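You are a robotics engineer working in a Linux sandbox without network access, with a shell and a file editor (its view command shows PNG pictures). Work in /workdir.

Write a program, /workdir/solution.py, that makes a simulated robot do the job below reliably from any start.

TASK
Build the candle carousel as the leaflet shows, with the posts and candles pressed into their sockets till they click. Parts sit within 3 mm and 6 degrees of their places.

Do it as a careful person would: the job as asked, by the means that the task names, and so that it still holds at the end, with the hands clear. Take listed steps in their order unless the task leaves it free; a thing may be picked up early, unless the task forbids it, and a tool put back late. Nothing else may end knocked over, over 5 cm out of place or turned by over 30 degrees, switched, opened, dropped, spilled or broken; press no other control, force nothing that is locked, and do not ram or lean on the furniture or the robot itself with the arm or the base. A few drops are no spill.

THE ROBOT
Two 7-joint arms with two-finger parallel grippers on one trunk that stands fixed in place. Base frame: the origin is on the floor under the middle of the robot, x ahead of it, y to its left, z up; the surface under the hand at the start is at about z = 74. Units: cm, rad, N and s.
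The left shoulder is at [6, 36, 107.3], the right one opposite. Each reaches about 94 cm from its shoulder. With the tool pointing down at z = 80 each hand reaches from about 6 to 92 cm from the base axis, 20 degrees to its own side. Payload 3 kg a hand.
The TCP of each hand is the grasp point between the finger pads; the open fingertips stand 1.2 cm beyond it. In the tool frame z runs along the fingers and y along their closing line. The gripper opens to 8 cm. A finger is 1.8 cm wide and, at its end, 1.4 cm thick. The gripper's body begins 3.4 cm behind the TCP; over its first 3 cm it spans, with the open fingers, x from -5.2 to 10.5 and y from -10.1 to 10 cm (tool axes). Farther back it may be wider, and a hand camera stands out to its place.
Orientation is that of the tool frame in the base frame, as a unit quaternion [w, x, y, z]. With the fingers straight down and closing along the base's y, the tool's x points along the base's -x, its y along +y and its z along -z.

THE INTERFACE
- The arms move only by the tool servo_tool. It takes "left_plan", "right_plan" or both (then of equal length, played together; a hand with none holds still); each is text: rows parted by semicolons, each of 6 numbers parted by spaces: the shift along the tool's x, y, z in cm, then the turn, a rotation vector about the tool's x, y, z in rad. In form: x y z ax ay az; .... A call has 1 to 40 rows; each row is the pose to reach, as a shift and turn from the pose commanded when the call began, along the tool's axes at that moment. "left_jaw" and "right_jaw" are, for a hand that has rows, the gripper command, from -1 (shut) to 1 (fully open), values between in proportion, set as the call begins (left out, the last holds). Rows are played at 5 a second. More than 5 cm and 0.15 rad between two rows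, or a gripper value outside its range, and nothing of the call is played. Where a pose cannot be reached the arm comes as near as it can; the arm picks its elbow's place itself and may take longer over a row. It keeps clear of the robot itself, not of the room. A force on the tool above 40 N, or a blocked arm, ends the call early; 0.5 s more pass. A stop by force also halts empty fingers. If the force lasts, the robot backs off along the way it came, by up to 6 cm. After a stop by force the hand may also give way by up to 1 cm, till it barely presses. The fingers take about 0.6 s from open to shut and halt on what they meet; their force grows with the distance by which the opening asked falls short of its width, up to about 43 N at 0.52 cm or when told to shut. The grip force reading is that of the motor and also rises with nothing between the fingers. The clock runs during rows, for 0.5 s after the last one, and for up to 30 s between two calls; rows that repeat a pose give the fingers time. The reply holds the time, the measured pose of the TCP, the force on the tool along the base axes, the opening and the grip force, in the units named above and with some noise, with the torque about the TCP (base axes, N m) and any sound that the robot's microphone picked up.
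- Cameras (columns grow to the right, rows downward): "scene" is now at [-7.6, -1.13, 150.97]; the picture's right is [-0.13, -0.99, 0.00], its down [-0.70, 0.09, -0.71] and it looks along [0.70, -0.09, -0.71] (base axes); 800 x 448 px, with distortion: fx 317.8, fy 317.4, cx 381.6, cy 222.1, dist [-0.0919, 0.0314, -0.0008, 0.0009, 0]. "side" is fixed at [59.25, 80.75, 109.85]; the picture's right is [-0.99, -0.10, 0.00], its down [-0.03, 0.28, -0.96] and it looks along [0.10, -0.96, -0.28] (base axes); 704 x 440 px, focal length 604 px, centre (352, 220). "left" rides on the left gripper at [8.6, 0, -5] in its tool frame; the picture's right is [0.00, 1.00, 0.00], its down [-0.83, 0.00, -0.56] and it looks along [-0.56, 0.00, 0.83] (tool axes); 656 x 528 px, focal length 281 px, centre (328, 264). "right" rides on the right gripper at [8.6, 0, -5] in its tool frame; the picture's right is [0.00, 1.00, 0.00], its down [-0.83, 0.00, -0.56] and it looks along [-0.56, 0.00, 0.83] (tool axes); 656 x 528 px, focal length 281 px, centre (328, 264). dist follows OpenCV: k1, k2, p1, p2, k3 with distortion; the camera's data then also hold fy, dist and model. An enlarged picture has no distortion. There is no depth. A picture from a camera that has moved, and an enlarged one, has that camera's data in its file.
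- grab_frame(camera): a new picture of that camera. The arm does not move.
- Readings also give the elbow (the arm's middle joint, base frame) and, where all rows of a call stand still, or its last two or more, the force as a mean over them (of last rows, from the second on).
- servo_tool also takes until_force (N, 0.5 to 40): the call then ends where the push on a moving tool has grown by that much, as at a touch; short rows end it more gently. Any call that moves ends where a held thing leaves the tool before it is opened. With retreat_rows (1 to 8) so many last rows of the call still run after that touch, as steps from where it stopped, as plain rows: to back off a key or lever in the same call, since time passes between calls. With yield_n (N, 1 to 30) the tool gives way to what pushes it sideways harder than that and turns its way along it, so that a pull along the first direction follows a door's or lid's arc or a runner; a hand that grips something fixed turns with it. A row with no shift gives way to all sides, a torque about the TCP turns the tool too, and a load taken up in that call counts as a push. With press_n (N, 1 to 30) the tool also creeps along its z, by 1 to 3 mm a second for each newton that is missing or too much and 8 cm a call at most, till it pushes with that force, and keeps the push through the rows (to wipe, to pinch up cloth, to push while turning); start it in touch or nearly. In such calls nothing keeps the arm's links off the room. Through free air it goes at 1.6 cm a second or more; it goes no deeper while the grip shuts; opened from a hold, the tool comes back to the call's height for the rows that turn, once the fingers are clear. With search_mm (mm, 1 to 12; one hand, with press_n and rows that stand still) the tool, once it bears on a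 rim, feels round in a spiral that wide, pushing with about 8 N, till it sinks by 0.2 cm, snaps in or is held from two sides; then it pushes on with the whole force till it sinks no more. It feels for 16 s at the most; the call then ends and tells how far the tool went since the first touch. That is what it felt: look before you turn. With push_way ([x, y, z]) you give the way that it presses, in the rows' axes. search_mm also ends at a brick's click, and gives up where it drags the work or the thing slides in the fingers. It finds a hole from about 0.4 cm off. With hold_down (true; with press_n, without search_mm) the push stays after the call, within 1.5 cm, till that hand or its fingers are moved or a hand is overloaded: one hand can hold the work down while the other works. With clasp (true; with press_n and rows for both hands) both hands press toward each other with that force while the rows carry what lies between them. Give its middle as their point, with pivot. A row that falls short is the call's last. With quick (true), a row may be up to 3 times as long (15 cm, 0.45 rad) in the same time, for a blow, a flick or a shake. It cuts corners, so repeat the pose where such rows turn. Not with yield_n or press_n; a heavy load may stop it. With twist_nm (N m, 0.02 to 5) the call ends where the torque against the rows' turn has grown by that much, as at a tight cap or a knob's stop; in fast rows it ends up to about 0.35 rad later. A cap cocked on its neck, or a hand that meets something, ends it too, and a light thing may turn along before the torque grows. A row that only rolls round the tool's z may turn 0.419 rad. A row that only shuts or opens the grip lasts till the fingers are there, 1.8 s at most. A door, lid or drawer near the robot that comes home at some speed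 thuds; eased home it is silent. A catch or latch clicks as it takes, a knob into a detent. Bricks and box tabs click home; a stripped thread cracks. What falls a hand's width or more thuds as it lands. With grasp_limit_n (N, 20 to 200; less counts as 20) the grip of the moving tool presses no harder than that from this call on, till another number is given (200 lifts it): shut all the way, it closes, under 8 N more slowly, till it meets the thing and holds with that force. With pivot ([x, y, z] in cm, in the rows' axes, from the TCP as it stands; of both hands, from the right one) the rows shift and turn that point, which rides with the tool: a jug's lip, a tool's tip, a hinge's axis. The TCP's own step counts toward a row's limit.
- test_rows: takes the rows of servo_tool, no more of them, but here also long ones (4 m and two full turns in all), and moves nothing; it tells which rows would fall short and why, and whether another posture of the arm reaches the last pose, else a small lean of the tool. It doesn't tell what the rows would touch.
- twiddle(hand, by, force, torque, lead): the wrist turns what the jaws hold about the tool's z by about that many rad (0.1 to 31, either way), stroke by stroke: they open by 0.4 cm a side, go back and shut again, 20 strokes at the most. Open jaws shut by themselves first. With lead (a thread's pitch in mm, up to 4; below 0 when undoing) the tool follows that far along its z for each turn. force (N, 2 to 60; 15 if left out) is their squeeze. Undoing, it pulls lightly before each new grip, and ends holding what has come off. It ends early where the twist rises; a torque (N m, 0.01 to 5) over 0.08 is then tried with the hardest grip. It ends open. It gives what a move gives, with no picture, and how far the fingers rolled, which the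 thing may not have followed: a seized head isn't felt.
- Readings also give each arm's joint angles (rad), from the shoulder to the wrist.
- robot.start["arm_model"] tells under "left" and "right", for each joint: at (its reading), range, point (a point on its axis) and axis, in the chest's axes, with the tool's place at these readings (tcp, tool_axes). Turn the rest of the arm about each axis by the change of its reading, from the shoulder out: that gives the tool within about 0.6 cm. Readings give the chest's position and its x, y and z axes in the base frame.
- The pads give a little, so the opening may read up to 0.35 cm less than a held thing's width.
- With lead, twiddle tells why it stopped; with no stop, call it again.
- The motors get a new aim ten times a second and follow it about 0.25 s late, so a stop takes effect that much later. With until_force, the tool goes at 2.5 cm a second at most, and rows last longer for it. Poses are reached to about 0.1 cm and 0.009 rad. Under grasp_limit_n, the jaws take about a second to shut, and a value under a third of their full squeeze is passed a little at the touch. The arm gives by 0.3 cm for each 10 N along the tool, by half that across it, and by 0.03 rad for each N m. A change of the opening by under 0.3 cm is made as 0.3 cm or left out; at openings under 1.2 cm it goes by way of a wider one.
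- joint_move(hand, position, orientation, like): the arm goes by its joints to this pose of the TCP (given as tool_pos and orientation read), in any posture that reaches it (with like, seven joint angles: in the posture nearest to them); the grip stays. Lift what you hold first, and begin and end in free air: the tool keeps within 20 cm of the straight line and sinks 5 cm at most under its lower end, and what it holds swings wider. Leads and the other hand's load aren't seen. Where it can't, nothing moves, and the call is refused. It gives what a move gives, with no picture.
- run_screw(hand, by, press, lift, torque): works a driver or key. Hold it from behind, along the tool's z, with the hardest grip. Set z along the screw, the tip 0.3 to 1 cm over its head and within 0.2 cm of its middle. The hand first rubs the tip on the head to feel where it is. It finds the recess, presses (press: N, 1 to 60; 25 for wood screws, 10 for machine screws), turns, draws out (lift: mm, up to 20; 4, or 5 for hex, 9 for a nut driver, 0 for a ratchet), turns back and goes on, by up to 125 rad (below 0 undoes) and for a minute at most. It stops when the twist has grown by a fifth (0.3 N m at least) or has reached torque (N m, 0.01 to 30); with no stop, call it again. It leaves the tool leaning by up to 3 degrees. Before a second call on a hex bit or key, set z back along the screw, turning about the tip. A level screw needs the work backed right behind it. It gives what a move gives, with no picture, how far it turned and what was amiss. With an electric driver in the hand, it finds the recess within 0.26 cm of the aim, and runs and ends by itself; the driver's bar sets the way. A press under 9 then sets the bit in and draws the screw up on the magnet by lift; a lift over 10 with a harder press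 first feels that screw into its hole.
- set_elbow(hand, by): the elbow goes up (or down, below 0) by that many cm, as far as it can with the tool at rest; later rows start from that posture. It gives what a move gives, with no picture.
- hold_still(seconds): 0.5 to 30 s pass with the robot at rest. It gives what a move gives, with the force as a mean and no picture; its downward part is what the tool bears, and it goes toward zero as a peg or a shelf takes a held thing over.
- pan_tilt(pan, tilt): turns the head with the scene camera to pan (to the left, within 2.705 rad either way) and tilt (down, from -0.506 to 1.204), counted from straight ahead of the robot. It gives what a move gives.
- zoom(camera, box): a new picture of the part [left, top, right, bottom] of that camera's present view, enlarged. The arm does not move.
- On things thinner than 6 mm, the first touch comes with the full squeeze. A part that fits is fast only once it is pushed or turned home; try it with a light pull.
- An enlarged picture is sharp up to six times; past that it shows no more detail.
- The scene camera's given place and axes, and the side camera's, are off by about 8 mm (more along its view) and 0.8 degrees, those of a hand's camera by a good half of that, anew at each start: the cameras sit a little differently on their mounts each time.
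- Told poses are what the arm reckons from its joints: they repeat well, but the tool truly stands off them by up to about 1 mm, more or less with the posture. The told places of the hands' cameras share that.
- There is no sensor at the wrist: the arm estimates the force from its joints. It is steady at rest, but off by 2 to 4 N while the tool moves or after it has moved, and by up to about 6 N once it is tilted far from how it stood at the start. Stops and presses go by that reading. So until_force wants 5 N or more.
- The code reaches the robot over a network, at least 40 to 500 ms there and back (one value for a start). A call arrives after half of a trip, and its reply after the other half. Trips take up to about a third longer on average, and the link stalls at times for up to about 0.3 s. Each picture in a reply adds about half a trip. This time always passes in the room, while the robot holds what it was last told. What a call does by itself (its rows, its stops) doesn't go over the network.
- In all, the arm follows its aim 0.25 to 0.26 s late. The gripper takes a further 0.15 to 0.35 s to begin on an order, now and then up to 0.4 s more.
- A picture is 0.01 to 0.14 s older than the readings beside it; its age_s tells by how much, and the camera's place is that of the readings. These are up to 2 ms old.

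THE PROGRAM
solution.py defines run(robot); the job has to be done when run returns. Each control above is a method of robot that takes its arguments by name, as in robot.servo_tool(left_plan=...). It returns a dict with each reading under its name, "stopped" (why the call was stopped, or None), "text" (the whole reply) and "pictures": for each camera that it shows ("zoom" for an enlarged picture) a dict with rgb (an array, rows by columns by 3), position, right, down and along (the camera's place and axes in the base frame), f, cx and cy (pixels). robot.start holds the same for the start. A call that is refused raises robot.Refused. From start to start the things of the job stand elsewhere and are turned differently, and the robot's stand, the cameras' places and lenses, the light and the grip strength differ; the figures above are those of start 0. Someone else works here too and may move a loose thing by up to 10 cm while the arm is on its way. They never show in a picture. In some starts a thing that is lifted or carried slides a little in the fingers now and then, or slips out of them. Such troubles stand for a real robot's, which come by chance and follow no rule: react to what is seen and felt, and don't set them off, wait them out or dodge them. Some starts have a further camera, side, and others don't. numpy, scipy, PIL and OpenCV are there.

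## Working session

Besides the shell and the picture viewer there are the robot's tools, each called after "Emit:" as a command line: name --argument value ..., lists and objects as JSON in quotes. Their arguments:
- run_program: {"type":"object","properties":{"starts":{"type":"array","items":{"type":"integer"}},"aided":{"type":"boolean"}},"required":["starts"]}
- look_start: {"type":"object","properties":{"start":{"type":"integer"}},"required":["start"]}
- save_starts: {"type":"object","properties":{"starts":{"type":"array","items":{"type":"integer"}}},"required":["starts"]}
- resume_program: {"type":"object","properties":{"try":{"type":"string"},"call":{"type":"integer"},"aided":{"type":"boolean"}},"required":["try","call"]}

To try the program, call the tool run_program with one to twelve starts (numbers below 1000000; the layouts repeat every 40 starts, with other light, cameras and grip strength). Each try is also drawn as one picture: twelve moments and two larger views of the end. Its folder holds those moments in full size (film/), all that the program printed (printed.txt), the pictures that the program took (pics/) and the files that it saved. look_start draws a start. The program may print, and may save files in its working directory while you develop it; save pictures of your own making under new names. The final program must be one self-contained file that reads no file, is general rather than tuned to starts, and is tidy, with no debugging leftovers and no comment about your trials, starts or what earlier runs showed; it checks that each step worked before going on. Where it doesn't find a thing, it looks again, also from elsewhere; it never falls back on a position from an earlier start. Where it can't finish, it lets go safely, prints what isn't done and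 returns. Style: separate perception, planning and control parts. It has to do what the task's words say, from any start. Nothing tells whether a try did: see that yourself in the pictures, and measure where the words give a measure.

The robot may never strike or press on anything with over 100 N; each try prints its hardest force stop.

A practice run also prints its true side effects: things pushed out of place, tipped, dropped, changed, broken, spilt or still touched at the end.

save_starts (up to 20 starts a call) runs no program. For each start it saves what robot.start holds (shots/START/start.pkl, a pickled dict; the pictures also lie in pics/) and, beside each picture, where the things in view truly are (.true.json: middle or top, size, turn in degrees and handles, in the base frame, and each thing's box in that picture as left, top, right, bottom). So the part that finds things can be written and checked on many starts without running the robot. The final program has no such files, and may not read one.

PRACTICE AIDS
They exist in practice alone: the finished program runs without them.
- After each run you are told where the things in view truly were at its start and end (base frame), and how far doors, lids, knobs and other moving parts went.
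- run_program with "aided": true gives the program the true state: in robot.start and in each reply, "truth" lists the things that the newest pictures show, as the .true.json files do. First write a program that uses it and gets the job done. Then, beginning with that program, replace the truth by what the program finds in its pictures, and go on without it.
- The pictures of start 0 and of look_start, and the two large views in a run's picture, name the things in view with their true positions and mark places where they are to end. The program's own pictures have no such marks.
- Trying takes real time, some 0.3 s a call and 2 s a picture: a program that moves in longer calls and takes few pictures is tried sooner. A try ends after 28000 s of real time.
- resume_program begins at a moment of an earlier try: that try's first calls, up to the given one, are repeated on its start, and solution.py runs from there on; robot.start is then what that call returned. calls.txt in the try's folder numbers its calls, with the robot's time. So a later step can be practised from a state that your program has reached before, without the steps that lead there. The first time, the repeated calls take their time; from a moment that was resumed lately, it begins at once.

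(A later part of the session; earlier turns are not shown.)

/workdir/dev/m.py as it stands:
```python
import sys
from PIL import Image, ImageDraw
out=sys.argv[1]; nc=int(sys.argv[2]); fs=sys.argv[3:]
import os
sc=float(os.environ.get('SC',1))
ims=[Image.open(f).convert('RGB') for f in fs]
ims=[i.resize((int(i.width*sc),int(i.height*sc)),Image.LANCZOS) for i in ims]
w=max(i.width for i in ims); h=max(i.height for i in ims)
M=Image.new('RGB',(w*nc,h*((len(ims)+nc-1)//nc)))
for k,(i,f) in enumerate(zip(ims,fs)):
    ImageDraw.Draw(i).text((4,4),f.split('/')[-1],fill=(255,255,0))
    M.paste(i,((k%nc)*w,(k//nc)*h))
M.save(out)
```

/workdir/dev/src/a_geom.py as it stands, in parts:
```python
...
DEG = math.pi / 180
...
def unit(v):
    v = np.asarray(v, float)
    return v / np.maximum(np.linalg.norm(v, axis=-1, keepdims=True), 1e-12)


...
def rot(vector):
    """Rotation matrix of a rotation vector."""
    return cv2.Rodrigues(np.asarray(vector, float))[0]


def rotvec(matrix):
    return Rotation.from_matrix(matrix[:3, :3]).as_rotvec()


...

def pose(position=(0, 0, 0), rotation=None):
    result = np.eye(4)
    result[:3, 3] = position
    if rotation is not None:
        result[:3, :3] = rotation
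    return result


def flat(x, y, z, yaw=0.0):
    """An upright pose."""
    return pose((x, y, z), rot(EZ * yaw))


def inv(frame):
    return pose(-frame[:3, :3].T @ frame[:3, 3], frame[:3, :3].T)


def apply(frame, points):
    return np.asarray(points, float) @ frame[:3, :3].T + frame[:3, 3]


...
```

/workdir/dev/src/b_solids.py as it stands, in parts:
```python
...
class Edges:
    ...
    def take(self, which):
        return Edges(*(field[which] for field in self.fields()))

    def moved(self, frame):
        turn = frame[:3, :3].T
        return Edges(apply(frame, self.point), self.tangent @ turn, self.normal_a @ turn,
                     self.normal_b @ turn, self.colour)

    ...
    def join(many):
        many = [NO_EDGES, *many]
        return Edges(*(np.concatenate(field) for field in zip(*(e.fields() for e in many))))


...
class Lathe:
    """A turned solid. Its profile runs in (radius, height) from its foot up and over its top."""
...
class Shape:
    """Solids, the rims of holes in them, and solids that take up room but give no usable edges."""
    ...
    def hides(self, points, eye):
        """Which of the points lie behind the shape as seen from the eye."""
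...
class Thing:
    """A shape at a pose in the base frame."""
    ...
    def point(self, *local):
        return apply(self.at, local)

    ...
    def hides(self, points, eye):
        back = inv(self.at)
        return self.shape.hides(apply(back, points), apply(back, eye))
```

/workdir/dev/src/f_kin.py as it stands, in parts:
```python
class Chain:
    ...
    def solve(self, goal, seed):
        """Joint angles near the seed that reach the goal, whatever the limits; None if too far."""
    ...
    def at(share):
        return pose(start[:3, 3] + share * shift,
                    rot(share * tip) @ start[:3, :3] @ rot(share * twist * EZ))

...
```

Emit:
run_program --starts '[0]' --aided true

```text
start 0: the program ran to its end; ended at 359 s after 161 calls; force stops 0; side effects: none; picture: runs/005_start0/film.png
truly, at the start (base frame, cm): carousel base middle [76.7, -5.1, 75.8], turned -97.0 degrees; carousel turntable middle [64.8, 21.4, 75.5], turned -77.0 degrees; wooden fir tree middle [76.9, 24.6, 77.1], turned 103.0 degrees; wooden fir tree middle [78.5, 19.4, 77.1], turned 95.0 degrees; carousel crossbar middle [58.4, -1.9, 74.6], turned -90.0 degrees; fan spindle middle [89.1, 12.4, 84.3], turned -90.0 degrees; fan vane middle [64.0, -38.1, 77.7], turned -90.0 degrees; fan vane middle [68.4, -28.8, 77.7], turned 90.0 degrees; fan vane middle [72.8, -38.1, 77.7], turned -90.0 degrees; fan vane middle [77.2, -28.8, 77.7], turned 90.0 degrees; fan vane middle [81.6, -38.1, 77.7], turned -90.0 degrees; fan vane middle [86.0, -28.8, 77.7], turned 90.0 degrees; carousel post middle [89.0, 24.7, 82.4], turned 90.0 degrees; carousel post middle [89.0, 19.3, 82.4], turned 90.0 degrees; small taper candle middle [70.2, 32.0, 78.3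], turned 90.0 degrees; small taper candle middle [75.7, 32.0, 78.3], turned 90.0 degrees
truly, at the end (base frame, cm): carousel base middle [65.1, -1.8, 75.8], turned -37.0 degrees; carousel turntable middle [64.7, 21.3, 75.5], turned -78.0 degrees; wooden fir tree middle [76.9, 24.6, 77.1], turned 103.0 degrees; wooden fir tree middle [78.5, 19.4, 77.1], turned 95.0 degrees; carousel crossbar middle [62.0, -54.9, 74.6], turned -90.0 degrees; fan spindle middle [89.1, 12.4, 84.3], turned -90.0 degrees; fan vane middle [64.0, -38.1, 77.7], turned -90.0 degrees; fan vane middle [68.4, -28.8, 77.7], turned 90.0 degrees; fan vane middle [72.8, -38.1, 77.7], turned -90.0 degrees; fan vane middle [77.2, -28.8, 77.7], turned 90.0 degrees; fan vane middle [81.6, -38.1, 77.7], turned -90.0 degrees; fan vane middle [86.0, -28.8, 77.7], turned 90.0 degrees; carousel post middle [89.0, 24.7, 82.4], turned 90.0 degrees; carousel post middle [89.0, 19.3, 82.4], turned 90.0 degrees; small taper candle middle [70.2, 32.0, 78.3], turned 90.0 degrees; small taper candle middle [75.7, 32.0, 78.3], turned 90.0 degrees
F [-0.5, 0.5, -1.6] gap 0.94 
r [ 64.  -35.6  92. ] e [ 0.06 -0.01  0.05] [-0.2 -0.  -0.2] room 0.53 q [ 0.13  0.3  -0.13  2.1   0.05  0.75  1.54] dq [ 0.03  0.   -0.03 -0.    0.01  0.   -0.  ] F [-0.8, 1.2, -0.7] gap 0.94 
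r [ 68. -12.  98.] e [-0.08 -0.01  0.12] [ 0.4 -0.1  0.2] room 0.18 q [ 0.39  0.43 -0.02  1.71  0.02  1.    1.92] dq [-0.09 -0.01  0.1   0.01 -0.05 -0.01  0.02] F [-0.6, 0.5, -0.9] gap 0.94 
l [ 58.5   0.3 102.2] e [ 0.05 -0.09 -0.03] [0.1 0.3 0.1] room 0.76 q [ 0.34  0.19  0.35  2.09  1.99  0.13 -2.16] dq [-0.4   0.02  0.42 -0.02  0.   -0.06 -0.05] F [1.3, -1.0, -0.1] gap 4.03 
r [ 68. -12.  98.] e [ 0.04  0.01 -0.02] [ 0.3 -0.  -0.5] room 0.22 q [ 0.3   0.44  0.08  1.7  -0.04  1.    1.45] dq [-0.09  0.    0.11 -0.   -0.05  0.    0.04] F [-2.1, -0.4, -0.5] gap 0.94 
r [ 68. -12.  98.] e [ 0.   -0.01  0.04] [-0.4  0.1  0.1] room 0.83 q [ 0.11  0.46  0.3   1.7  -0.16  1.02 -0.06] dq [-0.19  0.02  0.22 -0.01 -0.12  0.02  0.07] F [-0.1, 0.3, -1.6] gap 0.94 
r [ 64.  -35.6  95. ] e [ 0.07  0.   -0.08] [ 0.1 -0.1  0.2] room 0.43 q [ 0.08  0.25 -0.07  2.08  0.03  0.81  1.56] dq [ 0.36 -0.01 -0.37 -0.    0.13 -0.01 -0.09] F [-1.5, 0.0, -1.1] gap 0.94 
r [ 64.  -35.6  82. ] e [ 0.05  0.02 -0.01] [ 0.2 -0.1  0.2] room 0.52 q [ 0.05  0.49 -0.04  2.1   0.04  0.55  1.55] dq [-0.03  0.    0.03 -0.   -0.03  0.    0.02] F [-1.0, -0.1, -1.4] gap 0.94 
r [ 64.  -35.6  78.7] e [ 0.02 -0.01  0.05] [-0.3 -0.  -0. ] room 0.53 q [ 0.05  0.57 -0.04  2.09  0.04  0.49  1.55] dq [ 0.01 -0.   -0.01 -0.   -0.    0.    0.01] F [1.8, 0.1, 0.3] gap 0.94 
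r [ 64.  -35.6  78.8] e [-0.07  0.01 -0.04] [0. 0. 0.] room 0.52 q [ 0.05  0.57 -0.04  2.09  0.04  0.48  1.55] dq [ 0. -0.  0.  0.  0. -0. -0.] F [-1.0, 0.1, -1.0] gap 2.41 
r [ 64.  -35.6  95. ] e [ 0.05 -0.06  0.02] [ 0.2  0.3 -0. ] room 0.51 q [ 0.07  0.25 -0.07  2.08  0.03  0.82  1.56] dq [ 0.02  0.   -0.03 -0.01  0.02  0.01 -0.01] F [-1.4, 0.7, 0.2] gap 2.41 
l [ 70.  20. 104.] e [-0.07  0.09  0.03] [ 0.1 -0.4  0.2] room 0.71 q [ 0.4   0.36 -0.18  1.66  0.07  1.12 -0.05] dq [ 0.44 -0.02 -0.51  0.01  0.2  -0.01 -0.12] F [0.7, 0.9, 0.3] gap 4.03 
l [ 83.8  13.8 102.4] e [-0.01 -0.07 -0.02] [0. 0. 0.] room 0.64 q [ 0.36  0.78 -0.14  1.11  0.11  1.   -0.03] dq [-0.02 -0.    0.04 -0.   -0.03  0.    0.01] F [1.4, 0.3, 1.8] gap 4.03 
l [81.1 20.4 99.6] e [0.04 0.03 0.03] [ 0.2 -0.2  0. ] room 0.76 q [-0.12  0.57  0.36  1.68  0.57  0.4  -1.13] dq [-0.4   0.02  0.48  0.04 -0.39 -0.13  0.2 ] F [2.1, -1.0, -1.0] gap 4.03
```

```bash
cd /workdir; cat runs/005*/printed.txt | grep -v "dq \[[-0. ]*\]" | sed 's/  */ /g' | cut -c1-210 | awk 'NR%2==0 || /TEXT/' | head -70
```

```text
l [ 62. 40. 105.] e [0.02 0. 0.02] [0. 0. 0.1] room 0.99 q [-0.03 0.06 -0.04 2.05 0. 1.03 -0.07] dq [ 0.11 -0. -0.12 0. 0.01 -0. -0.01] F [0.0, -0.1, -0.6] gap 7.99 
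r [58.4 -1.9 75.4] e [-0.01 0.02 -0.02] [0. 0. 0.1] room 0.96 q [ 0.34 0.76 0.23 1.87 -0.31 0.55 -0.8 ] dq [ 0.08 -0.02 -0.08 0. 0.11 -0.02 -0.07] F [-0.9, 1.0, 0.2] gap 4.0 
r [ 65. -10. 96.] e [-0.04 -0.04 -0.08] [ 0.3 -0.2 -0.4] room 1.12 q [ 0.13 0.42 0.31 1.81 -0.15 0.93 -1.06] dq [ 0.01 -0. -0.02 0. 0.01 -0.01 -0. ] F [0.2, -0.5, -0.1] gap 2.16 
l [ 62. 40. 105.] e [ 0.08 0.1 -0.13] [-0.3 0.2 -0.1] room 0.61 q [-0.03 0.07 -0.05 2.05 0.01 1.03 -0.08] dq [ 0.26 0. -0.27 -0. 0.03 0. -0.02] F [0.7, -0.6, 0.7] gap 7.99 
r [ 62. -55. 75.5] e [0.04 0.01 0.08] [-0.2 0. 0.2] room 0.97 q [-0.41 0.67 0.07 2.02 -0.1 0.46 -1.83] dq [ 0.02 -0. -0.02 -0. 0.03 -0. -0.02] F [-0.5, -0.1, -0.8] gap 2.16 
r [ 75.8 -12.6 90. ] e [ 0.03 -0.04 0.18] [-0. -0.2 0. ] room 0.90 q [ 0.18 0.78 0.19 1.36 -0.16 1.02 -1.05] dq [-0.05 0. 0.07 -0. -0.05 0.01 0.03] F [-1.3, -0.2, 0.1] gap 3.96 
r [71.2 -6.4 77.5] e [0. 0.05 0.06] [-0.1 -0.2 -0.2] room 0.75 q [ 0.14 0.96 0.36 1.44 -0.42 0.82 -1.88] dq [-0.15 0.03 0.19 -0.01 -0.22 0.03 0.12] F [-0.3, -0.7, -1.5] gap 2.38 
r [71.2 -6.4 92. ] e [-0.03 -0.03 0.04] [ 0. 0.1 -0.1] room 0.80 q [ 0.09 0.73 0.44 1.47 -0.34 1.03 -1.92] dq [-0.05 0.02 0.07 -0. -0.06 0.01 0.03] F [0.1, 0.0, -1.4] gap 4.0 
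r [51.8 -2. 89.3] e [0. 0.02 0.02] [-0. -0.1 0.2] room 0.62 q [ 0.83 0.27 -0.22 2.32 -0.79 0.28 1.36] dq [ 0.31 0. -0.3 0.02 0.14 -0.06 -0.1 ] F [-0.8, -0.1, 0.1] gap 7.99 
r [65. -8.6 93.7] e [ 0.01 -0.08 -0.03] [ 0. 0. -0.2] room 0.87 q [ 0.14 0.47 0.33 1.8 -0.19 0.9 -1.02] dq [-0.18 0.02 0.2 0. -0.11 0.01 0.07] F [0.0, 0.8, -0.5] gap 7.99 
r [71.5 -3.1 93.7] e [-0. -0.03 -0.03] [0. 0. 0.1] room 0.59 q [ 0.1 0.78 0.5 1.36 -0.39 1.11 -2.31] dq [-0.53 0.05 0.74 -0.01 -0.56 0.03 0.28] F [-1.7, 0.5, -0.9] gap 7.99 
l [58.4 -2. 93.7] e [ 0.04 -0.04 -0.05] [0.1 0.1 0.1] room 0.93 q [ 0.44 0.46 0.22 1.81 -0.12 0.89 0.7 ] dq [-0.23 0.01 0.25 -0. -0.14 0.01 0.09] F [1.3, -0.1, 0.4] gap 7.99 
l [64.7 -2. 94.9] e [-0.02 0.03 -0.05] [-0. -0.1 -0.1] room 0.64 q [0.38 0.83 0.24 1.12 0.01 1.5 0.56] dq [-0.19 0.01 0.31 0.01 -0.21 -0.02 0.09] F [-1.0, 0.5, -0.9] gap 7.99 
l [71.5 -0.9 93.7] e [-0.03 0. 0.06] [-0. 0.1 -0.1] room 0.76 q [ 0.11 0.88 0.62 1.22 -0.5 1.19 -2.23] dq [-0.1 0.04 0.17 -0.01 -0.14 0.03 0.06] F [0.3, 1.1, -0.3] gap 7.99 
l [68.1 21.4 88.7] e [0.15 0.01 0.06] [ 0.2 -0.1 -0.2] room 0.43 q [0.11 0.83 0.13 1.25 0.01 1.57 0.22] dq [-0.1 0.01 0.15 -0.01 -0.1 -0. 0.05] F [-0.5, -0.7, -0.7] gap 7.92 
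l [69.7 22. 88. ] e [-0.04 0.03 0.12] [-0.2 -0.3 -0. ] room 0.94 q [ 0.4 0.47 -0.18 2.08 -0.01 0.25 0.27] dq [ 0.71 -0.08 -0.69 0.07 0.82 -0.15 -0.56] F [0.9, -0.8, -1.3] gap 7.92 
l [ 72. 25. 104.] e [ 0.01 0.05 -0.03] [-0.1 0.2 -0.2] room 0.81 q [ 0.44 0.42 -0.33 1.6 0.14 1.15 0.08] dq [-0.25 -0.06 0.31 0. -0.15 -0.02 0.09] F [1.0, -0.7, -0.9] gap 7.92 
l [70.2 32. 90. ] e [-0.03 0. 0.1 ] [ 0.1 0.1 -0.2] room 0.71 q [ 0.36 0.43 -0.29 2.06 0.23 0.42 -0.09] dq [ 0.01 -0. -0.01 -0. 0. 0.01 -0.01] F [1.0, 0.4, 0.3] gap 3.24 
l [70.2 32. 79.5] e [-0.02 0.03 -0.04] [0. 0. 0.] room 0.81 q [ 0.28 0.66 -0.19 2.01 0.35 0.24 -0.18] dq [-0. -0. 0. -0. 0.01 0. -0. ] F [1.3, -0.5, 0.4] gap 1.12 
l [ 68. 10. 100.] e [ 0.02 -0.08 -0.09] [ 0.3 -0.1 0.1] room 0.92 q [ 0.6 0.34 -0.22 1.9 0.08 0.65 0. ] dq [-0.02 0. 0.02 0. -0.02 -0. 0.01] F [1.1, -0.9, 0.4] gap 1.12 
l [ 68. 10. 100.] e [ 0. 0.04 -0.06] [-0.2 0.2 0.2] room 1.17 q [ 0.55 0.45 -0.18 1.64 0.09 1.06 -0.44] dq [-0.03 -0. 0.04 0. -0.01 -0. 0.01] F [1.0, -0.5, 0.0] gap 1.12 
l [70.2 32. 79.5] e [ 0. -0.03 0.05] [-0. -0.1 0.2] room 0.83 q [ 0.31 0.66 -0.22 2.01 0.39 0.24 -0.21] dq [-0.06 -0.01 0.05 0.01 -0.1 -0.01 0.07] F [1.4, 0.1, 0.0] gap 1.12 
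l [89. 24.7 95. ] e [-0.03 0.05 -0.06] [0.1 0.2 0.4] room 0.72 q [ 0.3 0.89 -0.24 1.2 0.27 0.65 -0.13] dq [-0.1 -0.03 0.16 0.01 -0.19 -0.03 0.09] F [3.0, -0.3, -0.3] gap 3.2 
l [89. 24.7 93. ] e [ 0.02 -0.01 -0.03] [ 0.1 -0.1 -0.1] room 0.72 q [ 0.31 0.92 -0.25 1.21 0.3 0.61 -0.16] dq [ 0.01 0. -0.02 0. 0.02 -0. -0.01] F [0.1, 0.0, -0.9] gap 1.3 
l [ 68. 10. 104.] e [ 0.02 -0.04 -0.01] [ 0.1 -0.1 0.2] room 1.03 q [ 0.65 0.24 -0.26 2. 0.06 0.47 0.01] dq [-0.05 -0. 0.05 0. -0.03 -0. 0.03] F [2.0, 0.4, -0.3] gap 1.3 
l [89. 24.7 93. ] e [-0.07 0. 0.02] [0.3 0.1 0.2] room 0.73 q [ 0.31 0.91 -0.25 1.21 0.29 0.62 -0.14] dq [-0.04 -0.01 0.07 0.01 -0.09 -0.01 0.05] F [1.3, 0.8, -0.5] gap 1.3 
l [89. 24.7 87. ] e [0. 0. 0.] [-0. 0. -0.5] room 0.71 q [ 0.28 1.01 -0.21 1.18 0.31 0.54 -0.17] dq [-0. -0. 0.01 0. -0. -0. -0.01] F [2.1, 0.7, 0.3] gap 3.2 
r [ 62. -35. 105.] e [ 0. -0.04 -0.02] [0.2 0.2 0.1] room 0.62 q [-0.06 0.06 0.08 2.05 -0. 1.03 0.02] dq [ 0.32 -0. -0.33 -0. 0.03 0. -0.02] F [-0.5, 0.0, 0.2] gap 7.92 
l [64.8 21.4 76.5] e [ 0.02 0.08 -0.06] [ 0.1 -0.1 0.3] room 1.03 q [ 0.32 0.67 -0.07 1.97 0.09 0.5 -1.16] dq [-0.03 -0. 0.02 0. -0.03 -0. 0.03] F [1.0, 0.4, 0.6] gap 4.0 
l [ 68. 10. 100.] e [-0.05 -0.05 -0.05] [-0.1 -0.2 -0.3] room 1.07 q [ 0.5 0.44 -0.13 1.65 0.06 1.05 -0.64] dq [ 0.04 -0. -0.04 0.01 0.02 -0.01 -0.02] F [0.9, 0.3, 1.0] gap 2.12 
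r [ 64.4 -6.4 104.5] e [ 0.02 0.09 -0.15] [-0.3 -0.2 -0.2] room 0.80 q [ 0.1 0.19 0.43 2.08 1.69 0.23 -1.97] dq [-0.31 0.02 0.34 -0.01 -0.02 -0.06 -0.02] F [-0.8, 0.0, -1.9] gap 7.92 
l [64.8 21.4 90. ] e [0.01 0.09 0. ] [-0. -0.4 0.1] room 0.90 q [ 0.33 0.39 -0.09 2.01 0.05 0.74 -1.13] dq [ 0.47 -0.03 -0.49 0.01 0.29 -0.03 -0.19] F [2.0, -0.8, 0.3] gap 2.12 
l [64.8 21.4 76.5] e [-0.01 0. 0. ] [ 0. 0. -0.5] room 1.05 q [ 0.32 0.67 -0.07 1.97 0.1 0.5 -1.17] dq [-0. -0. 0. 0. -0. -0. -0.01] F [1.6, -0.2, 0.2] gap 4.03 
r [ 68.4 -25.5 88.4] e [0.04 0.01 0.05] [-0.1 0.2 0.1] room 0.03 q [ 0.46 0.53 -0.27 1.84 -0.16 0.85 1.91] dq [ 0.3 0.01 -0.33 0.01 0.22 -0.03 -0.14] F [-0.4, 0.6, -0.3] gap 7.92 
r [ 64. -35.6 90. ] e [0.04 0.05 0. ] [-0.2 -0.2 0.3] room 0.33 q [ 0.12 0.33 -0.11 2.11 0.05 0.7 1.54] dq [ 0.57 -0.04 -0.58 0.01 0.3 -0.02 -0.2 ] F [-1.4, -0.8, 0.2] gap 2.45 
r [ 64. -35.6 78.6] e [0.05 0.01 0.03] [ 0.2 -0. -0.6] room 0.57 q [ 0.1 0.57 -0.09 2.09 0.1 0.48 1.52] dq [ 0. 0. -0. -0. 0.01 0. 0.01] F [2.3, 0.8, -0.2] gap 0.94 
r [ 64. -35.6 92. ] e [ 0.06 -0.01 0.05] [-0.2 -0. -0.2] room 0.53 q [ 0.13 0.3 -0.13 2.1 0.05 0.75 1.54] dq [ 0.03 0. -0.03 -0. 0.01 0. -0. ] F [-0.8, 1.2, -0.7] gap 0.94 
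l [ 58.5 0.3 102.2] e [ 0.05 -0.09 -0.03] [0.1 0.3 0.1] room 0.76 q [ 0.34 0.19 0.35 2.09 1.99 0.13 -2.16] dq [-0.4 0.02 0.42 -0.02 0. -0.06 -0.05] F [1.3, -1.0, -0.1] gap 4.03 
r [ 68. -12. 98.] e [ 0. -0.01 0.04] [-0.4 0.1 0.1] room 0.83 q [ 0.11 0.46 0.3 1.7 -0.16 1.02 -0.06] dq [-0.19 0.02 0.22 -0.01 -0.12 0.02 0.07] F [-0.1, 0.3, -1.6] gap 0.94 
r [ 64. -35.6 82. ] e [ 0.05 0.02 -0.01] [ 0.2 -0.1 0.2] room 0.52 q [ 0.05 0.49 -0.04 2.1 0.04 0.55 1.55] dq [-0.03 0. 0.03 -0. -0.03 0. 0.02] F [-1.0, -0.1, -1.4] gap 0.94 
r [ 64. -35.6 95. ] e [ 0.05 -0.06 0.02] [ 0.2 0.3 -0. ] room 0.51 q [ 0.07 0.25 -0.07 2.08 0.03 0.82 1.56] dq [ 0.02 0. -0.03 -0.01 0.02 0.01 -0.01] F [-1.4, 0.7, 0.2] gap 2.41 
l [ 83.8 13.8 102.4] e [-0.01 -0.07 -0.02] [0. 0. 0.] room 0.64 q [ 0.36 0.78 -0.14 1.11 0.11 1. -0.03] dq [-0.02 -0. 0.04 -0. -0.03 0. 0.01] F [1.4, 0.3, 1.8] gap 4.03 
```

```bash
cd /workdir; R=runs/005_start0; python3 dev/m.py view/a.png 3 $R/{bar_obs,hand_a,hand_b,hand_c,candle_obs,post_obs,tt_under,vane_obs,vane_obs2,vane_obs3,vane_obs5,vane_held}.png
```

```text
(no output)
```

View /workdir/view/a.png

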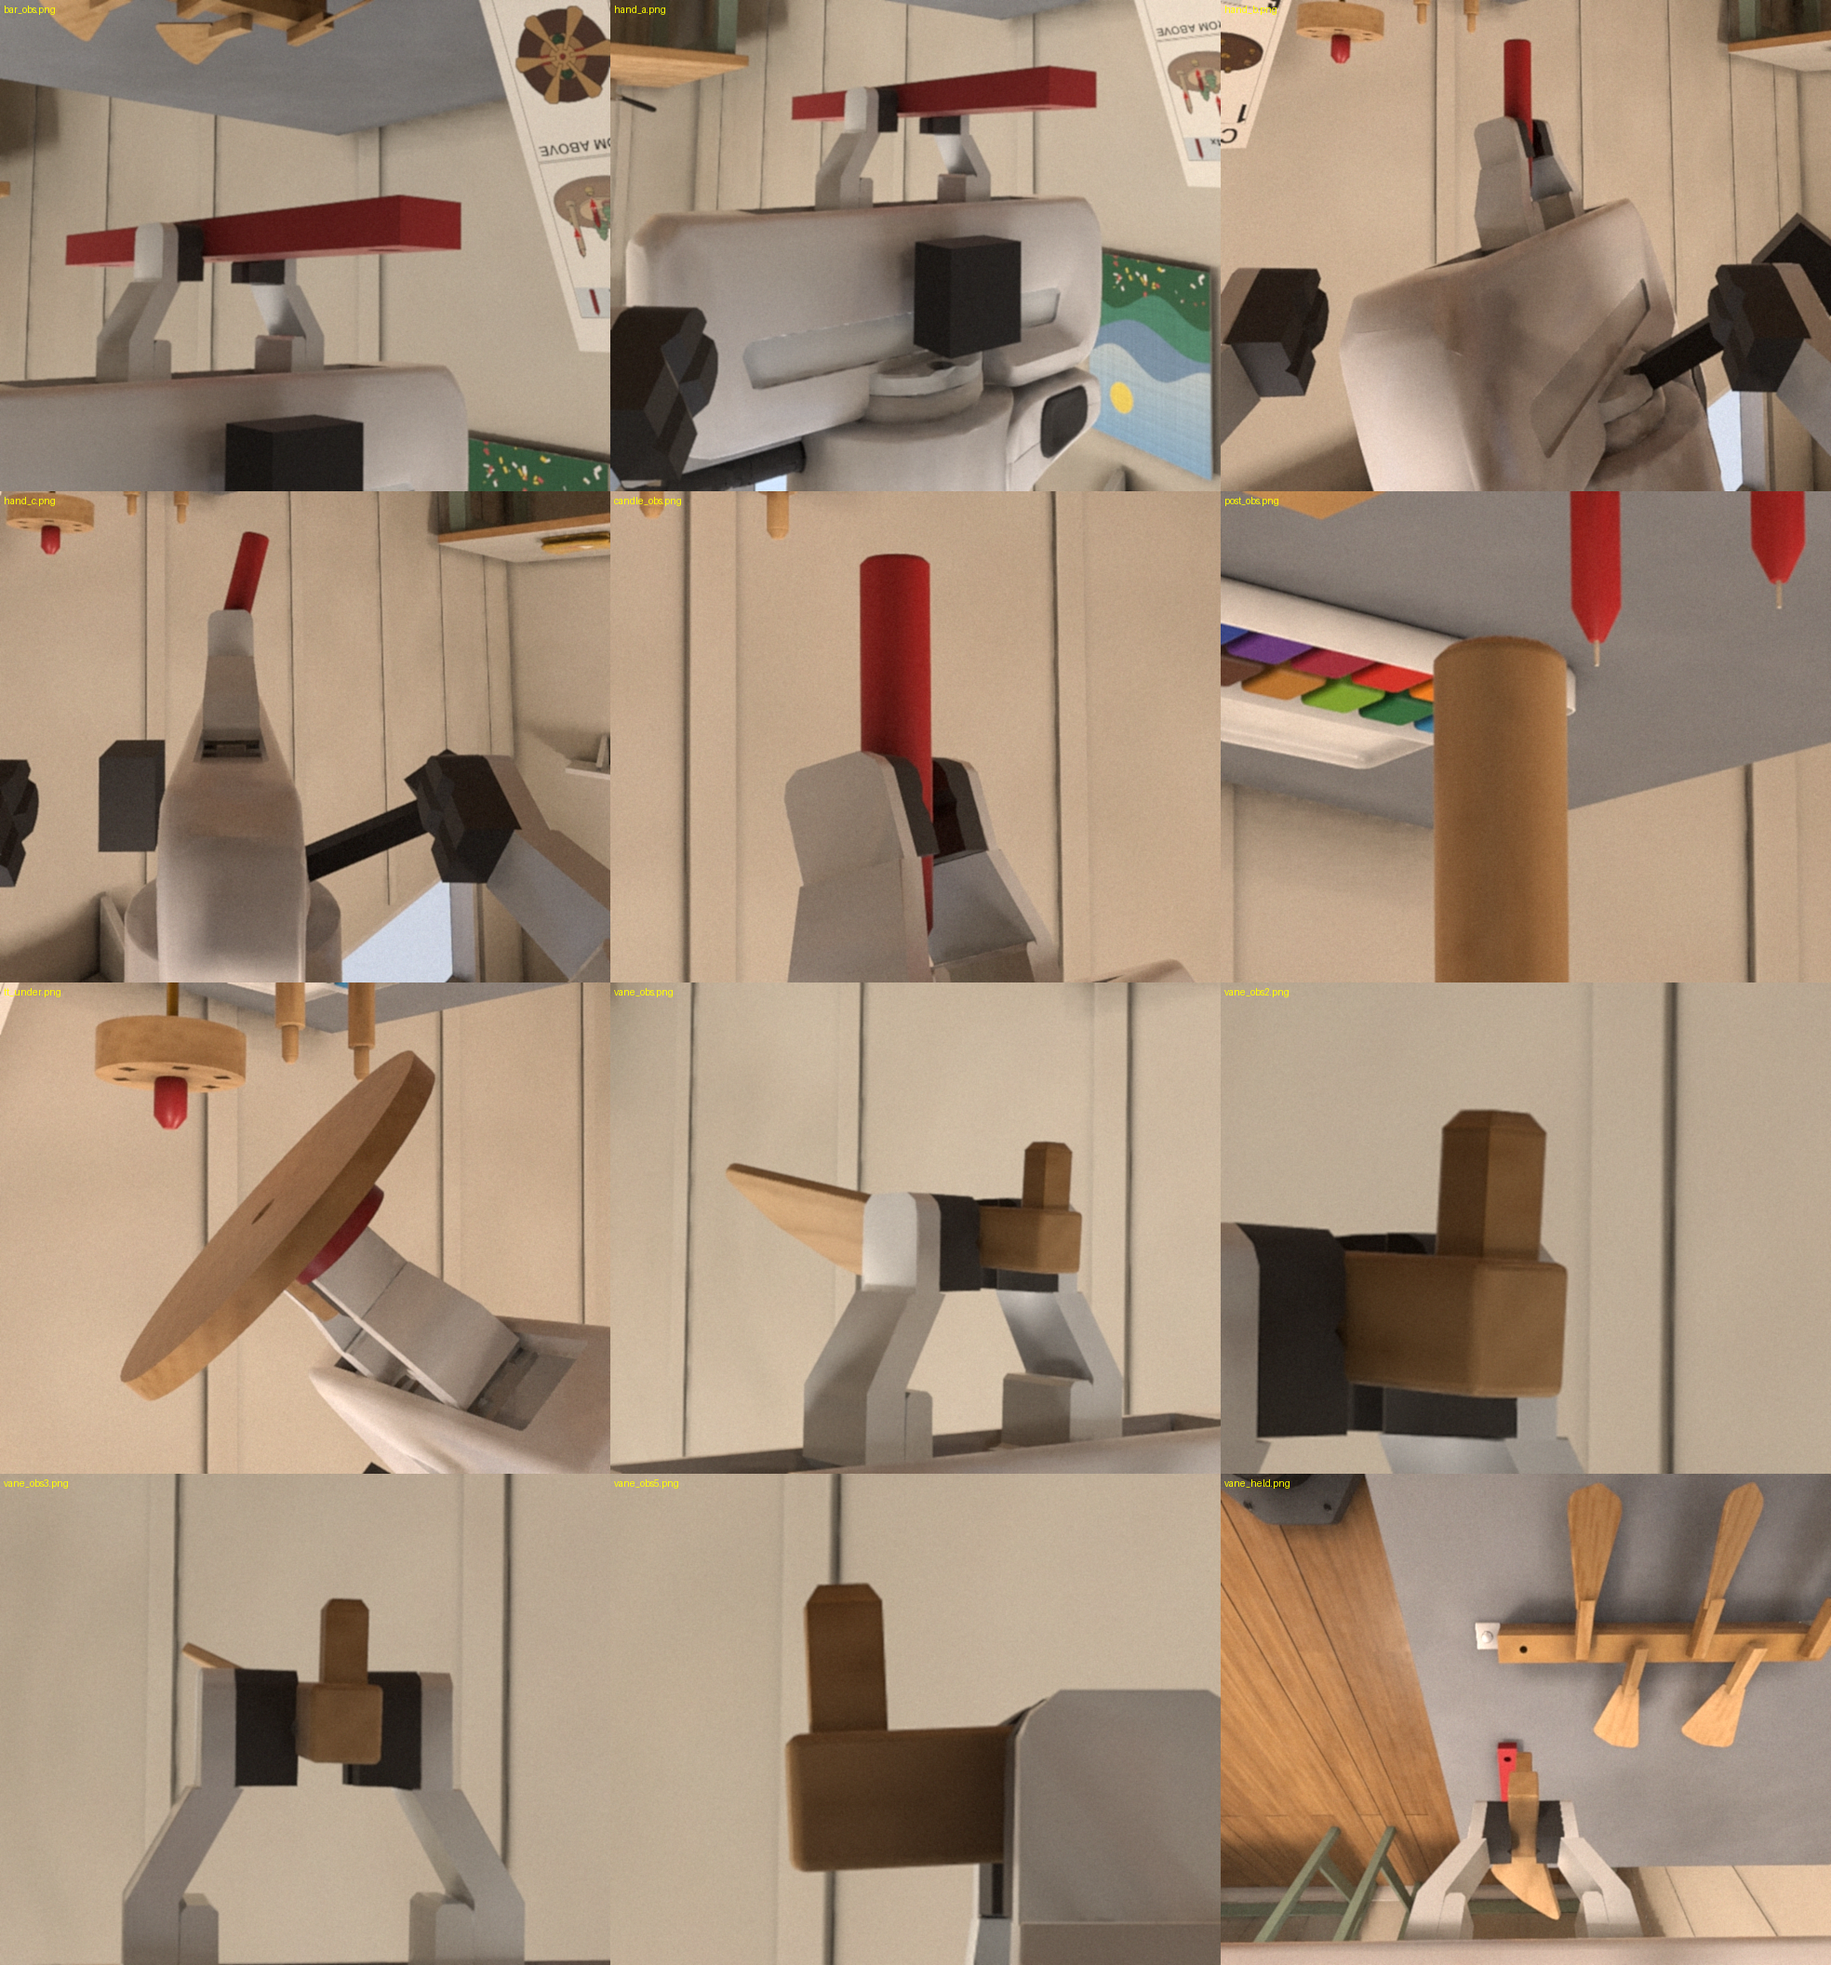

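```bash
cd /workdir/dev/src; cat > d_vision.py <<'EOF'
# ======================================================================================
# Perception
# ======================================================================================

def ramp(value, low, high):
    return np.clip((value - low) / (high - low), 0, 1)


def likeness(rgb):
    """For white-balanced pixels, how much each looks like each of the colours, from 0 to 1."""
    logs = np.log(np.maximum(rgb, 0) + 4)
    red, blue = logs[..., 0] - logs[..., 1], logs[..., 2] - logs[..., 1]
    warm = ramp(red, 0.0, 0.1) * ramp(-red, -0.65, -0.5)
    walnut = ramp(red + 0.45 * blue, 0.11, 0.18) * ramp(-rgb[..., 1], -125, -100)
    like = {
        WOOD: warm * ramp(-blue, 0.13, 0.23) * (1 - walnut) * ramp(blue, -1.0, -0.75),
        WALNUT: warm * ramp(red, 0.12, 0.2) * walnut,
        BRASS: warm * ramp(-blue, 0.4, 0.65),
        RED: ramp(red, 0.45, 0.7),
        GREEN: ramp(-red, 0.12, 0.28) * ramp(-blue, 0.0, 0.15),
        BLACK: ramp(-rgb.max(-1), -100, -75),
        GREY: ramp(-np.hypot(red, blue), -0.2, -0.12),
    }
    return np.stack([like[colour] for colour in sorted(like)], -1).astype(np.float32)


class View:
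    """An undistorted, white-balanced picture and the pose of its camera."""

    def __init__(self, picture, fix=np.eye(4), white=128.0):
        axes = np.c_[picture["right"], picture["down"], picture["along"]]
        self.at = pose(picture["position"], Rotation.from_matrix(axes).as_matrix()) @ fix
        self.focal = float(picture["f"])
        self.centre = np.array([picture["cx"], picture["cy"]]) - 0.5
        self.rgb = (picture["rgb"] * (128 / np.asarray(white))).astype(np.float32)
        self.size = np.array(self.rgb.shape[1::-1])
        self._maps = {}

    @property
    def eye(self):
        return self.at[:3, 3]

    def project(self, points):
        """Pixel coordinates and depths."""
        local = (points - self.eye) @ self.at[:3, :3]
        depth = np.maximum(local[..., 2], 0.1)
        return self.centre + self.focal * local[..., :2] / depth[..., None], depth

    def shows(self, pixels, margin=0):
        return ((pixels >= margin) & (pixels <= self.size - 1 - margin)).all(-1)

    def sample(self, pixels):
        """Colours at a two-dimensional array of pixel coordinates."""
        return cv2.remap(self.rgb, pixels.astype(np.float32), None, cv2.INTER_LINEAR,
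                         borderMode=cv2.BORDER_REPLICATE)

    def like(self, pixels, colour, blur):
        """How much the picture, blurred by so many pixels, shows the colour at the pixels."""
        level = max(0, round(2 * math.log2(max(blur, 0.7) / 0.7)))
        if level not in self._maps:
            maps = likeness(cv2.GaussianBlur(self.rgb, (0, 0), 0.6))
            maps = cv2.GaussianBlur(maps, (0, 0), 0.7 * 2 ** (level / 2))
            self._maps[level] = np.pad(maps, ((0, 1), (0, 1), (0, 0)))
        cell = np.clip(np.round(pixels), -1, self.size).astype(int)
        return self._maps[level][cell[..., 1], cell[..., 0], colour]


def visible_edges(view, thing, blockers=(), most=450):
    """The thing's edges that the view shows, and which of them are outlines rather than creases."""
    edges = thing.shape.edges(apply(inv(thing.at), view.eye)).moved(thing.at)
    way = unit(view.eye - edges.point)
    facing = np.sort([(way * edges.normal_a).sum(1), (way * edges.normal_b).sum(1)], axis=0)
    outline = facing[0] < 0.02
    sharp = (edges.normal_a * edges.normal_b).sum(1) < 0.75
    usable = (facing[1] > -0.02) & (outline | sharp)
    usable &= np.abs((way * edges.tangent).sum(1)) < 0.97
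    chosen = np.flatnonzero(usable & view.shows(view.project(edges.point)[0], 4))
    if len(chosen) > most:
        chosen = chosen[np.linspace(0, len(chosen) - 1, most).astype(int)]
    lifted = edges.point + 0.06 * unit(edges.normal_a + edges.normal_b)
    for blocker in {thing: None, **dict.fromkeys(blockers)}:
        chosen = chosen[~blocker.hides(lifted[chosen], view.eye)]
    return edges.take(chosen), outline[chosen]


def across_edges(view, edges):
    """Unit vectors square to each edge and to the line of sight, pointing off the solid."""
    across = unit(np.cross(edges.tangent, view.eye - edges.point))
    outward = (across * (edges.normal_a + edges.normal_b)).sum(1)
    return across * np.where(outward < 0, -1, 1)[:, None]


def match_poses(view, shape, poses, margin, blockers=(), most=160):
    """Scores from -1 to 1 for poses of like orientation: the shape's colours inside its outline
    and other colours outside."""
    sample = Thing("", shape, poses[len(poses) // 2])
    edges, outline = visible_edges(view, sample, blockers, most=3 * most)
    if outline.sum() < 8:
        return np.zeros(len(poses))
    edges = edges.take(np.flatnonzero(outline)[::max(1, outline.sum() // most)])
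    weight = np.bincount(edges.colour)[edges.colour] ** -0.5
    blur = 0.6 * margin * view.focal / view.project(sample.middle)[1]
    scores = np.zeros(len(poses))
    for side in (-1, 1):
        local = apply(inv(sample.at), edges.point + side * margin * across_edges(view, edges))
        points = np.einsum("pij,nj->pni", poses[:, :3, :3], local) + poses[:, None, :3, 3]
        scores -= side * view.like(view.project(points)[0], edges.colour, blur) @ weight
    return scores / weight.sum()


class Freedom:
    """Six unknowns of a fit: a shift and a turn that move things or views together.

    Each rider comes with the frame that the unknowns are counted in. The sigmas tell how far
    each unknown is expected to be from zero."""

    def __init__(self, sigmas, *riders):
        self.sigmas = np.maximum(sigmas, 1e-5)
        self.riders = {rider: inv(rider.at) @ frame for rider, frame in riders}
        self.total = np.eye(4)

    @property
    def value(self):
        return np.r_[self.total[:3, 3], rotvec(self.total)]

    def step(self, change):
        motion = pose(change[:3], rot(change[3:]))
        self.total = self.total @ motion
        for rider, offset in self.riders.items():
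            rider.at = rider.at @ offset @ motion @ inv(offset)

    def effect(self, rider, points, gradient):
        """How the unknowns change the measurements that have these gradients at these points."""
        if rider not in self.riders:
            return np.zeros((len(points), 6))
        frame = rider.at @ self.riders[rider]
        moment = np.cross(points - frame[:3, 3], gradient)
        return np.hstack([gradient @ frame[:3, :3], moment @ frame[:3, :3]])


class EdgeSearch:
    """The colour steps found along short lines across the edges of one thing in one view."""

    def __init__(self, view, thing, blockers, reach):
        self.view, self.thing = view, thing
        edges, self.outline = visible_edges(view, thing, blockers)
        self.count = len(edges.point)
        if not self.count:
            return
        self.points = edges.point
        self.pixels, depth = view.project(edges.point)
        self.scale = float(np.median(view.focal / depth))
        along = unit(view.project(edges.point + 0.01 * edges.tangent)[0] - self.pixels)
        self.across = along[:, ::-1] * [1, -1]
        outward = view.project(edges.point + 0.01 * across_edges(view, edges))[0] - self.pixels
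        self.across *= np.where((outward * self.across).sum(1) < 0, -1, 1)[:, None]
        inward = -((self.pixels - view.centre) * self.across).sum(1) / view.focal
        self.gradient = (np.c_[self.across, inward] @ view.at[:3, :3].T
                         * (view.focal / depth)[:, None])
        self.noise = math.hypot(0.45, 0.012 * self.scale)
        self._find_steps(along, edges.colour, int(np.clip(reach * self.scale, 4, 70)))

    def _find_steps(self, along, colour, reach):
        offsets = np.arange(-reach - 3, reach + 4)
        lines = self.pixels[:, None] + offsets[:, None] * self.across[:, None]
        profile = sum(self.view.sample(lines + 1.3 * k * along[:, None]) for k in (-1, 0, 1)) / 3
        profile = cv2.GaussianBlur(profile, (5, 1), 0.8)
        slope = np.gradient(profile, axis=1)
        level = cv2.blur(profile.mean(2), (7, 1)) + 20
        strength = np.hypot(slope.mean(2), 2.5 * slope.std(2)) / level
        before, middle, after = strength[:, 2:-4], strength[:, 3:-3], strength[:, 4:-2]
        like = likeness(profile)
        like[..., [WOOD, WALNUT, BRASS]] += 0.5 * like[..., [WOOD, WALNUT, BRASS]].max(-1)[..., None]
        like = np.minimum(like[np.arange(self.count), :, colour], 1)
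        inside, outside = like[:, :-6], like[:, 6:]
        fitting = np.where(self.outline[:, None], (0.1 + 0.9 * inside) * (1 - 0.6 * outside),
                           0.1 + 0.4 * np.maximum(inside, outside))
        peak = (middle > before) & (middle >= after) & self.view.shows(lines[:, 3:-3], 2)
        self.weights = peak * fitting * middle ** 2 / (middle ** 2 + 0.035 ** 2)
        bend = np.minimum(before + after - 2 * middle, -1e-9)
        self.places = offsets[3:-3] + np.clip(0.5 * (before - after) / bend, -0.5, 0.5)

    def pull(self, expected, width):
        """Where the steps near the expected offsets lie, and how sure each of them is."""
        near = self.weights * np.exp(-0.5 * ((self.places - expected[:, None]) / width) ** 2)
        total = near.sum(1) + 1e-9
        return (near * self.places).sum(1) / total, total ** 2 / (total ** 2 + 0.12 ** 2)

    def support(self):
        """The share of the outline that has a step right where it should."""
        if not self.count or not self.outline.any():
            return 0.0
        return float(self.pull(np.zeros(self.count), 2 * self.noise)[1][self.outline].mean())


def fit_edges(views, things, freedoms, blockers=(), reach=0.5):
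    """Moves the freedoms' riders till the things' edges lie on the pictures' colour steps.

    Returns the searches of the last round and the covariance of the unknowns."""
    prior = np.concatenate([freedom.sigmas for freedom in freedoms]) ** -2
    normal = np.diag(prior)
    for span in (reach, max(reach / 2.5, 0.1), 0.1, 0):
        searches = [EdgeSearch(view, thing, [*things, *blockers], span)
                    for view in views for thing in things]
        searches = [search for search in searches if search.count >= 6]
        if not span:
            break
        jacobians = [np.hstack([f.effect(s.thing, s.points, s.gradient)
                                - f.effect(s.view, s.points, s.gradient) for f in freedoms])
                     for s in searches]
        so_far = np.concatenate([freedom.value for freedom in freedoms])
        change = np.zeros(len(prior))
        for share in np.repeat(0.5 * 0.62 ** np.arange(5), 2):
            normal, right = np.diag(prior), -prior * so_far
            for search, jacobian in zip(searches, jacobians):
                width = max(share * span * search.scale, 1.6 * search.noise)
                target, sure = search.pull(jacobian @ change, width)
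                weight = sure * min(1, 40 / search.count) / (search.noise ** 2 + (width / 4) ** 2)
                normal += jacobian.T @ (weight[:, None] * jacobian)
                right += jacobian.T @ (weight * target)
            change = np.linalg.solve(normal, right)
        for freedom, part in zip(freedoms, change.reshape(-1, 6)):
            freedom.step(part)
    return searches, np.linalg.inv(normal)


EOF
cd /workdir; cat > dev/dims.py <<'EOF'
import sys,pickle,glob
exec(open('/workdir/dev/src/a_geom.py').read()); exec(open('/workdir/dev/src/b_solids.py').read())
WOOD,WALNUT,BRASS,RED,GREEN,BLACK,GREY=range(7)
exec(open('/workdir/dev/src/d_vision.py').read())
from scipy.spatial import cKDTree
np.set_printoptions(suppress=True,precision=3,linewidth=200)
WH={'left':np.array([120,112,107.]),'right':np.array([135,120,110.])}
FIX={'left':np.eye(4),'right':np.eye(4)}
try: FIX=pickle.load(open('/workdir/dev/fix0.pkl','rb'))
except: pass
def load(n,run='005_start0',fix=True):
    p=pickle.load(open(f'/workdir/runs/{run}/{n}.pkl','rb')); v=View(p,FIX.get(p['cam'],np.eye(4)) if fix else np.eye(4),WH.get(p['cam'],128.)); v.p=p; v.name=n; return v
def overlay(views,things,out,blockers=(),nc=3,sc=1):
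    ims=[]
    for v in views:
        im=cv2.resize(np.clip(v.rgb,0,255).astype(np.uint8)[...,::-1].copy(),None,fx=sc,fy=sc,interpolation=cv2.INTER_CUBIC)
        for t in things:
            e,o=visible_edges(v,t,[*things,*blockers],most=3000)
            for (x,y),k in zip(v.project(e.point)[0],o): cv2.circle(im,(int(((x+.5)*sc-.5)*16),int(((y+.5)*sc-.5)*16)),14,(255,255,0) if k else (255,0,0),-1,cv2.LINE_AA,4)
        ims.append(im)
    h=max(i.shape[0] for i in ims); w=max(i.shape[1] for i in ims); nc=min(nc,len(ims))
    M=np.zeros((h*((len(ims)+nc-1)//nc),w*nc,3),np.uint8)
    for k,i in enumerate(ims): M[k//nc*h:k//nc*h+i.shape[0],k%nc*w:k%nc*w+i.shape[1]]=i
    cv2.imwrite(out,M)
def fitdims(build,P,free,pairs,freedoms,blockers=(),spans=(0.3,0.2,0.12,0.1,0.08),sig=0.3):
    """pairs: (view,thing)"""
    P=dict(P); P0=dict(P)
    things=list({t:0 for v,t in pairs})
    for span in spans:
        sh=build(P)
        for t in things: t.shape=sh
        S=[EdgeSearch(v,t,[*things,*(blockers(v) if callable(blockers) else blockers)],span) for v,t in pairs]; S=[s for s in S if s.count>5]
        alts=[build({**P,k:P[k]+0.01}) for k in free]
        J=[]
        for s in S:
            cols=[f.effect(s.thing,s.points,s.gradient)-f.effect(s.view,s.points,s.gradient) for f in freedoms]
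            eye=apply(inv(s.thing.at),s.view.eye); loc=apply(inv(s.thing.at),s.points); g=s.gradient@s.thing.at[:3,:3]
            e0=sh.edges(eye); i0=cKDTree(e0.point).query(loc)[1]; key=np.c_[loc,e0.tangent[i0]*0,e0.normal_a[i0]*.05+e0.normal_b[i0]*.05,np.abs(e0.tangent[i0])*.1]
            for a in alts:
                e=a.edges(eye); i=cKDTree(np.c_[e.point,e.tangent*0,e.normal_a*.05+e.normal_b*.05,np.abs(e.tangent)*.1]).query(key)[1]
                d=e.point[i]-loc; tm=unit(e.tangent[i]+np.sign((e.tangent[i]*e0.tangent[i0]).sum(1))[:,None]*e0.tangent[i0]); d-=tm*(d*tm).sum(1)[:,None]
                d[np.linalg.norm(d,axis=1)>0.06]=0
                cols.append(((d*g).sum(1)/0.01)[:,None])
            J.append(np.hstack(cols))
        prior=np.r_[np.concatenate([f.sigmas for f in freedoms]),np.full(len(free),sig)]**-2.
        sofar=np.r_[np.concatenate([f.value for f in freedoms]),[P[k]-P0[k] for k in free]]
        ch=np.zeros(len(prior))
        for share in np.repeat(0.5*0.62**np.arange(5),3):
            N=np.diag(prior); r=-prior*sofar
            for s,j in zip(S,J):
                w=max(share*span*s.scale,1.6*s.noise); t,su=s.pull(j@ch,w); wt=su*min(1,100/s.count)/(s.noise**2+(w/4)**2)
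                N+=j.T@(wt[:,None]*j); r+=j.T@(wt*t)
            ch=np.linalg.solve(N,r)
        for f,c in zip(freedoms,ch[:6*len(freedoms)].reshape(-1,6)): f.step(c)
        for k,c in zip(free,ch[6*len(freedoms):]): P[k]+=c
    sd=np.sqrt(np.diag(np.linalg.inv(N)))[6*len(freedoms):]
    print(' '.join(f'{k}={P[k]:.3f}({s:.3f})' for k,s in zip(free,sd)),'support',[round(s.support(),2) for s in S])
    sh=build(P)
    for t in things: t.shape=sh
    return P
def nuis(views,a=0.04,b=0.001): return [Freedom([a]*3+[b]*3,(v,v.at)) for v in views]
def cup(r,rc,ri,z0,z1,ch,col,at): return Lathe([(r,z0),(r,z1),(rc,z1),(ri,z1-ch),(ri,z0)],col,at)
def base(P):
    H=P['H']
    S=[Lathe([(0,0),(10.8,0),(10.8,H-.2),(10.6,H),(0,H)],WALNUT),Lathe([(P['dr'],H),(P['dr'],P['dz']),(0.3,P['dz']),(0,P['dz'])],BRASS),Lathe([(P['pr'],P['dz']),(P['pr'],3.3),(0.15,P['pz']),(0,P['pz'])],BRASS)]
    S+=[cup(P['wr'],P['wc'],P['wi'],H,P['wz'],P['wh'],WOOD,(s*P['wx'],0)) for s in(-1,1)]
    S+=[cup(P['br'],P['bc'],P['bi'],H,P['bz'],P['bh'],BRASS,(s*P['bx'],t*P['by'])) for s in(-1,1) for t in(-1,1)]
    return Shape(S,step=3)
PB=dict(H=2.0,dr=1.4,dz=2.5,pr=0.3,pz=3.6,wr=1.2,wc=.87,wi=.72,wz=3.4,wh=.15,wx=7.6,br=.95,bc=.78,bi=.63,bz=3.4,bh=.15,bx=5.3,by=7.3)
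EOF
cat > dev/d1.py <<'EOF'
exec(open('/workdir/dev/dims.py').read())
V={h:[load(f'cal_{h}_{i}',fix=False) for i in range(6)] for h in('right','left')}
t=Thing('base',base(PB),flat(65.1,-1.8,74,-37*DEG))
overlay(V['right'][:3]+V['left'][:3],[t],'view/a.png')
EOF
python3 dev/d1.py
```

```text
(no output)
```

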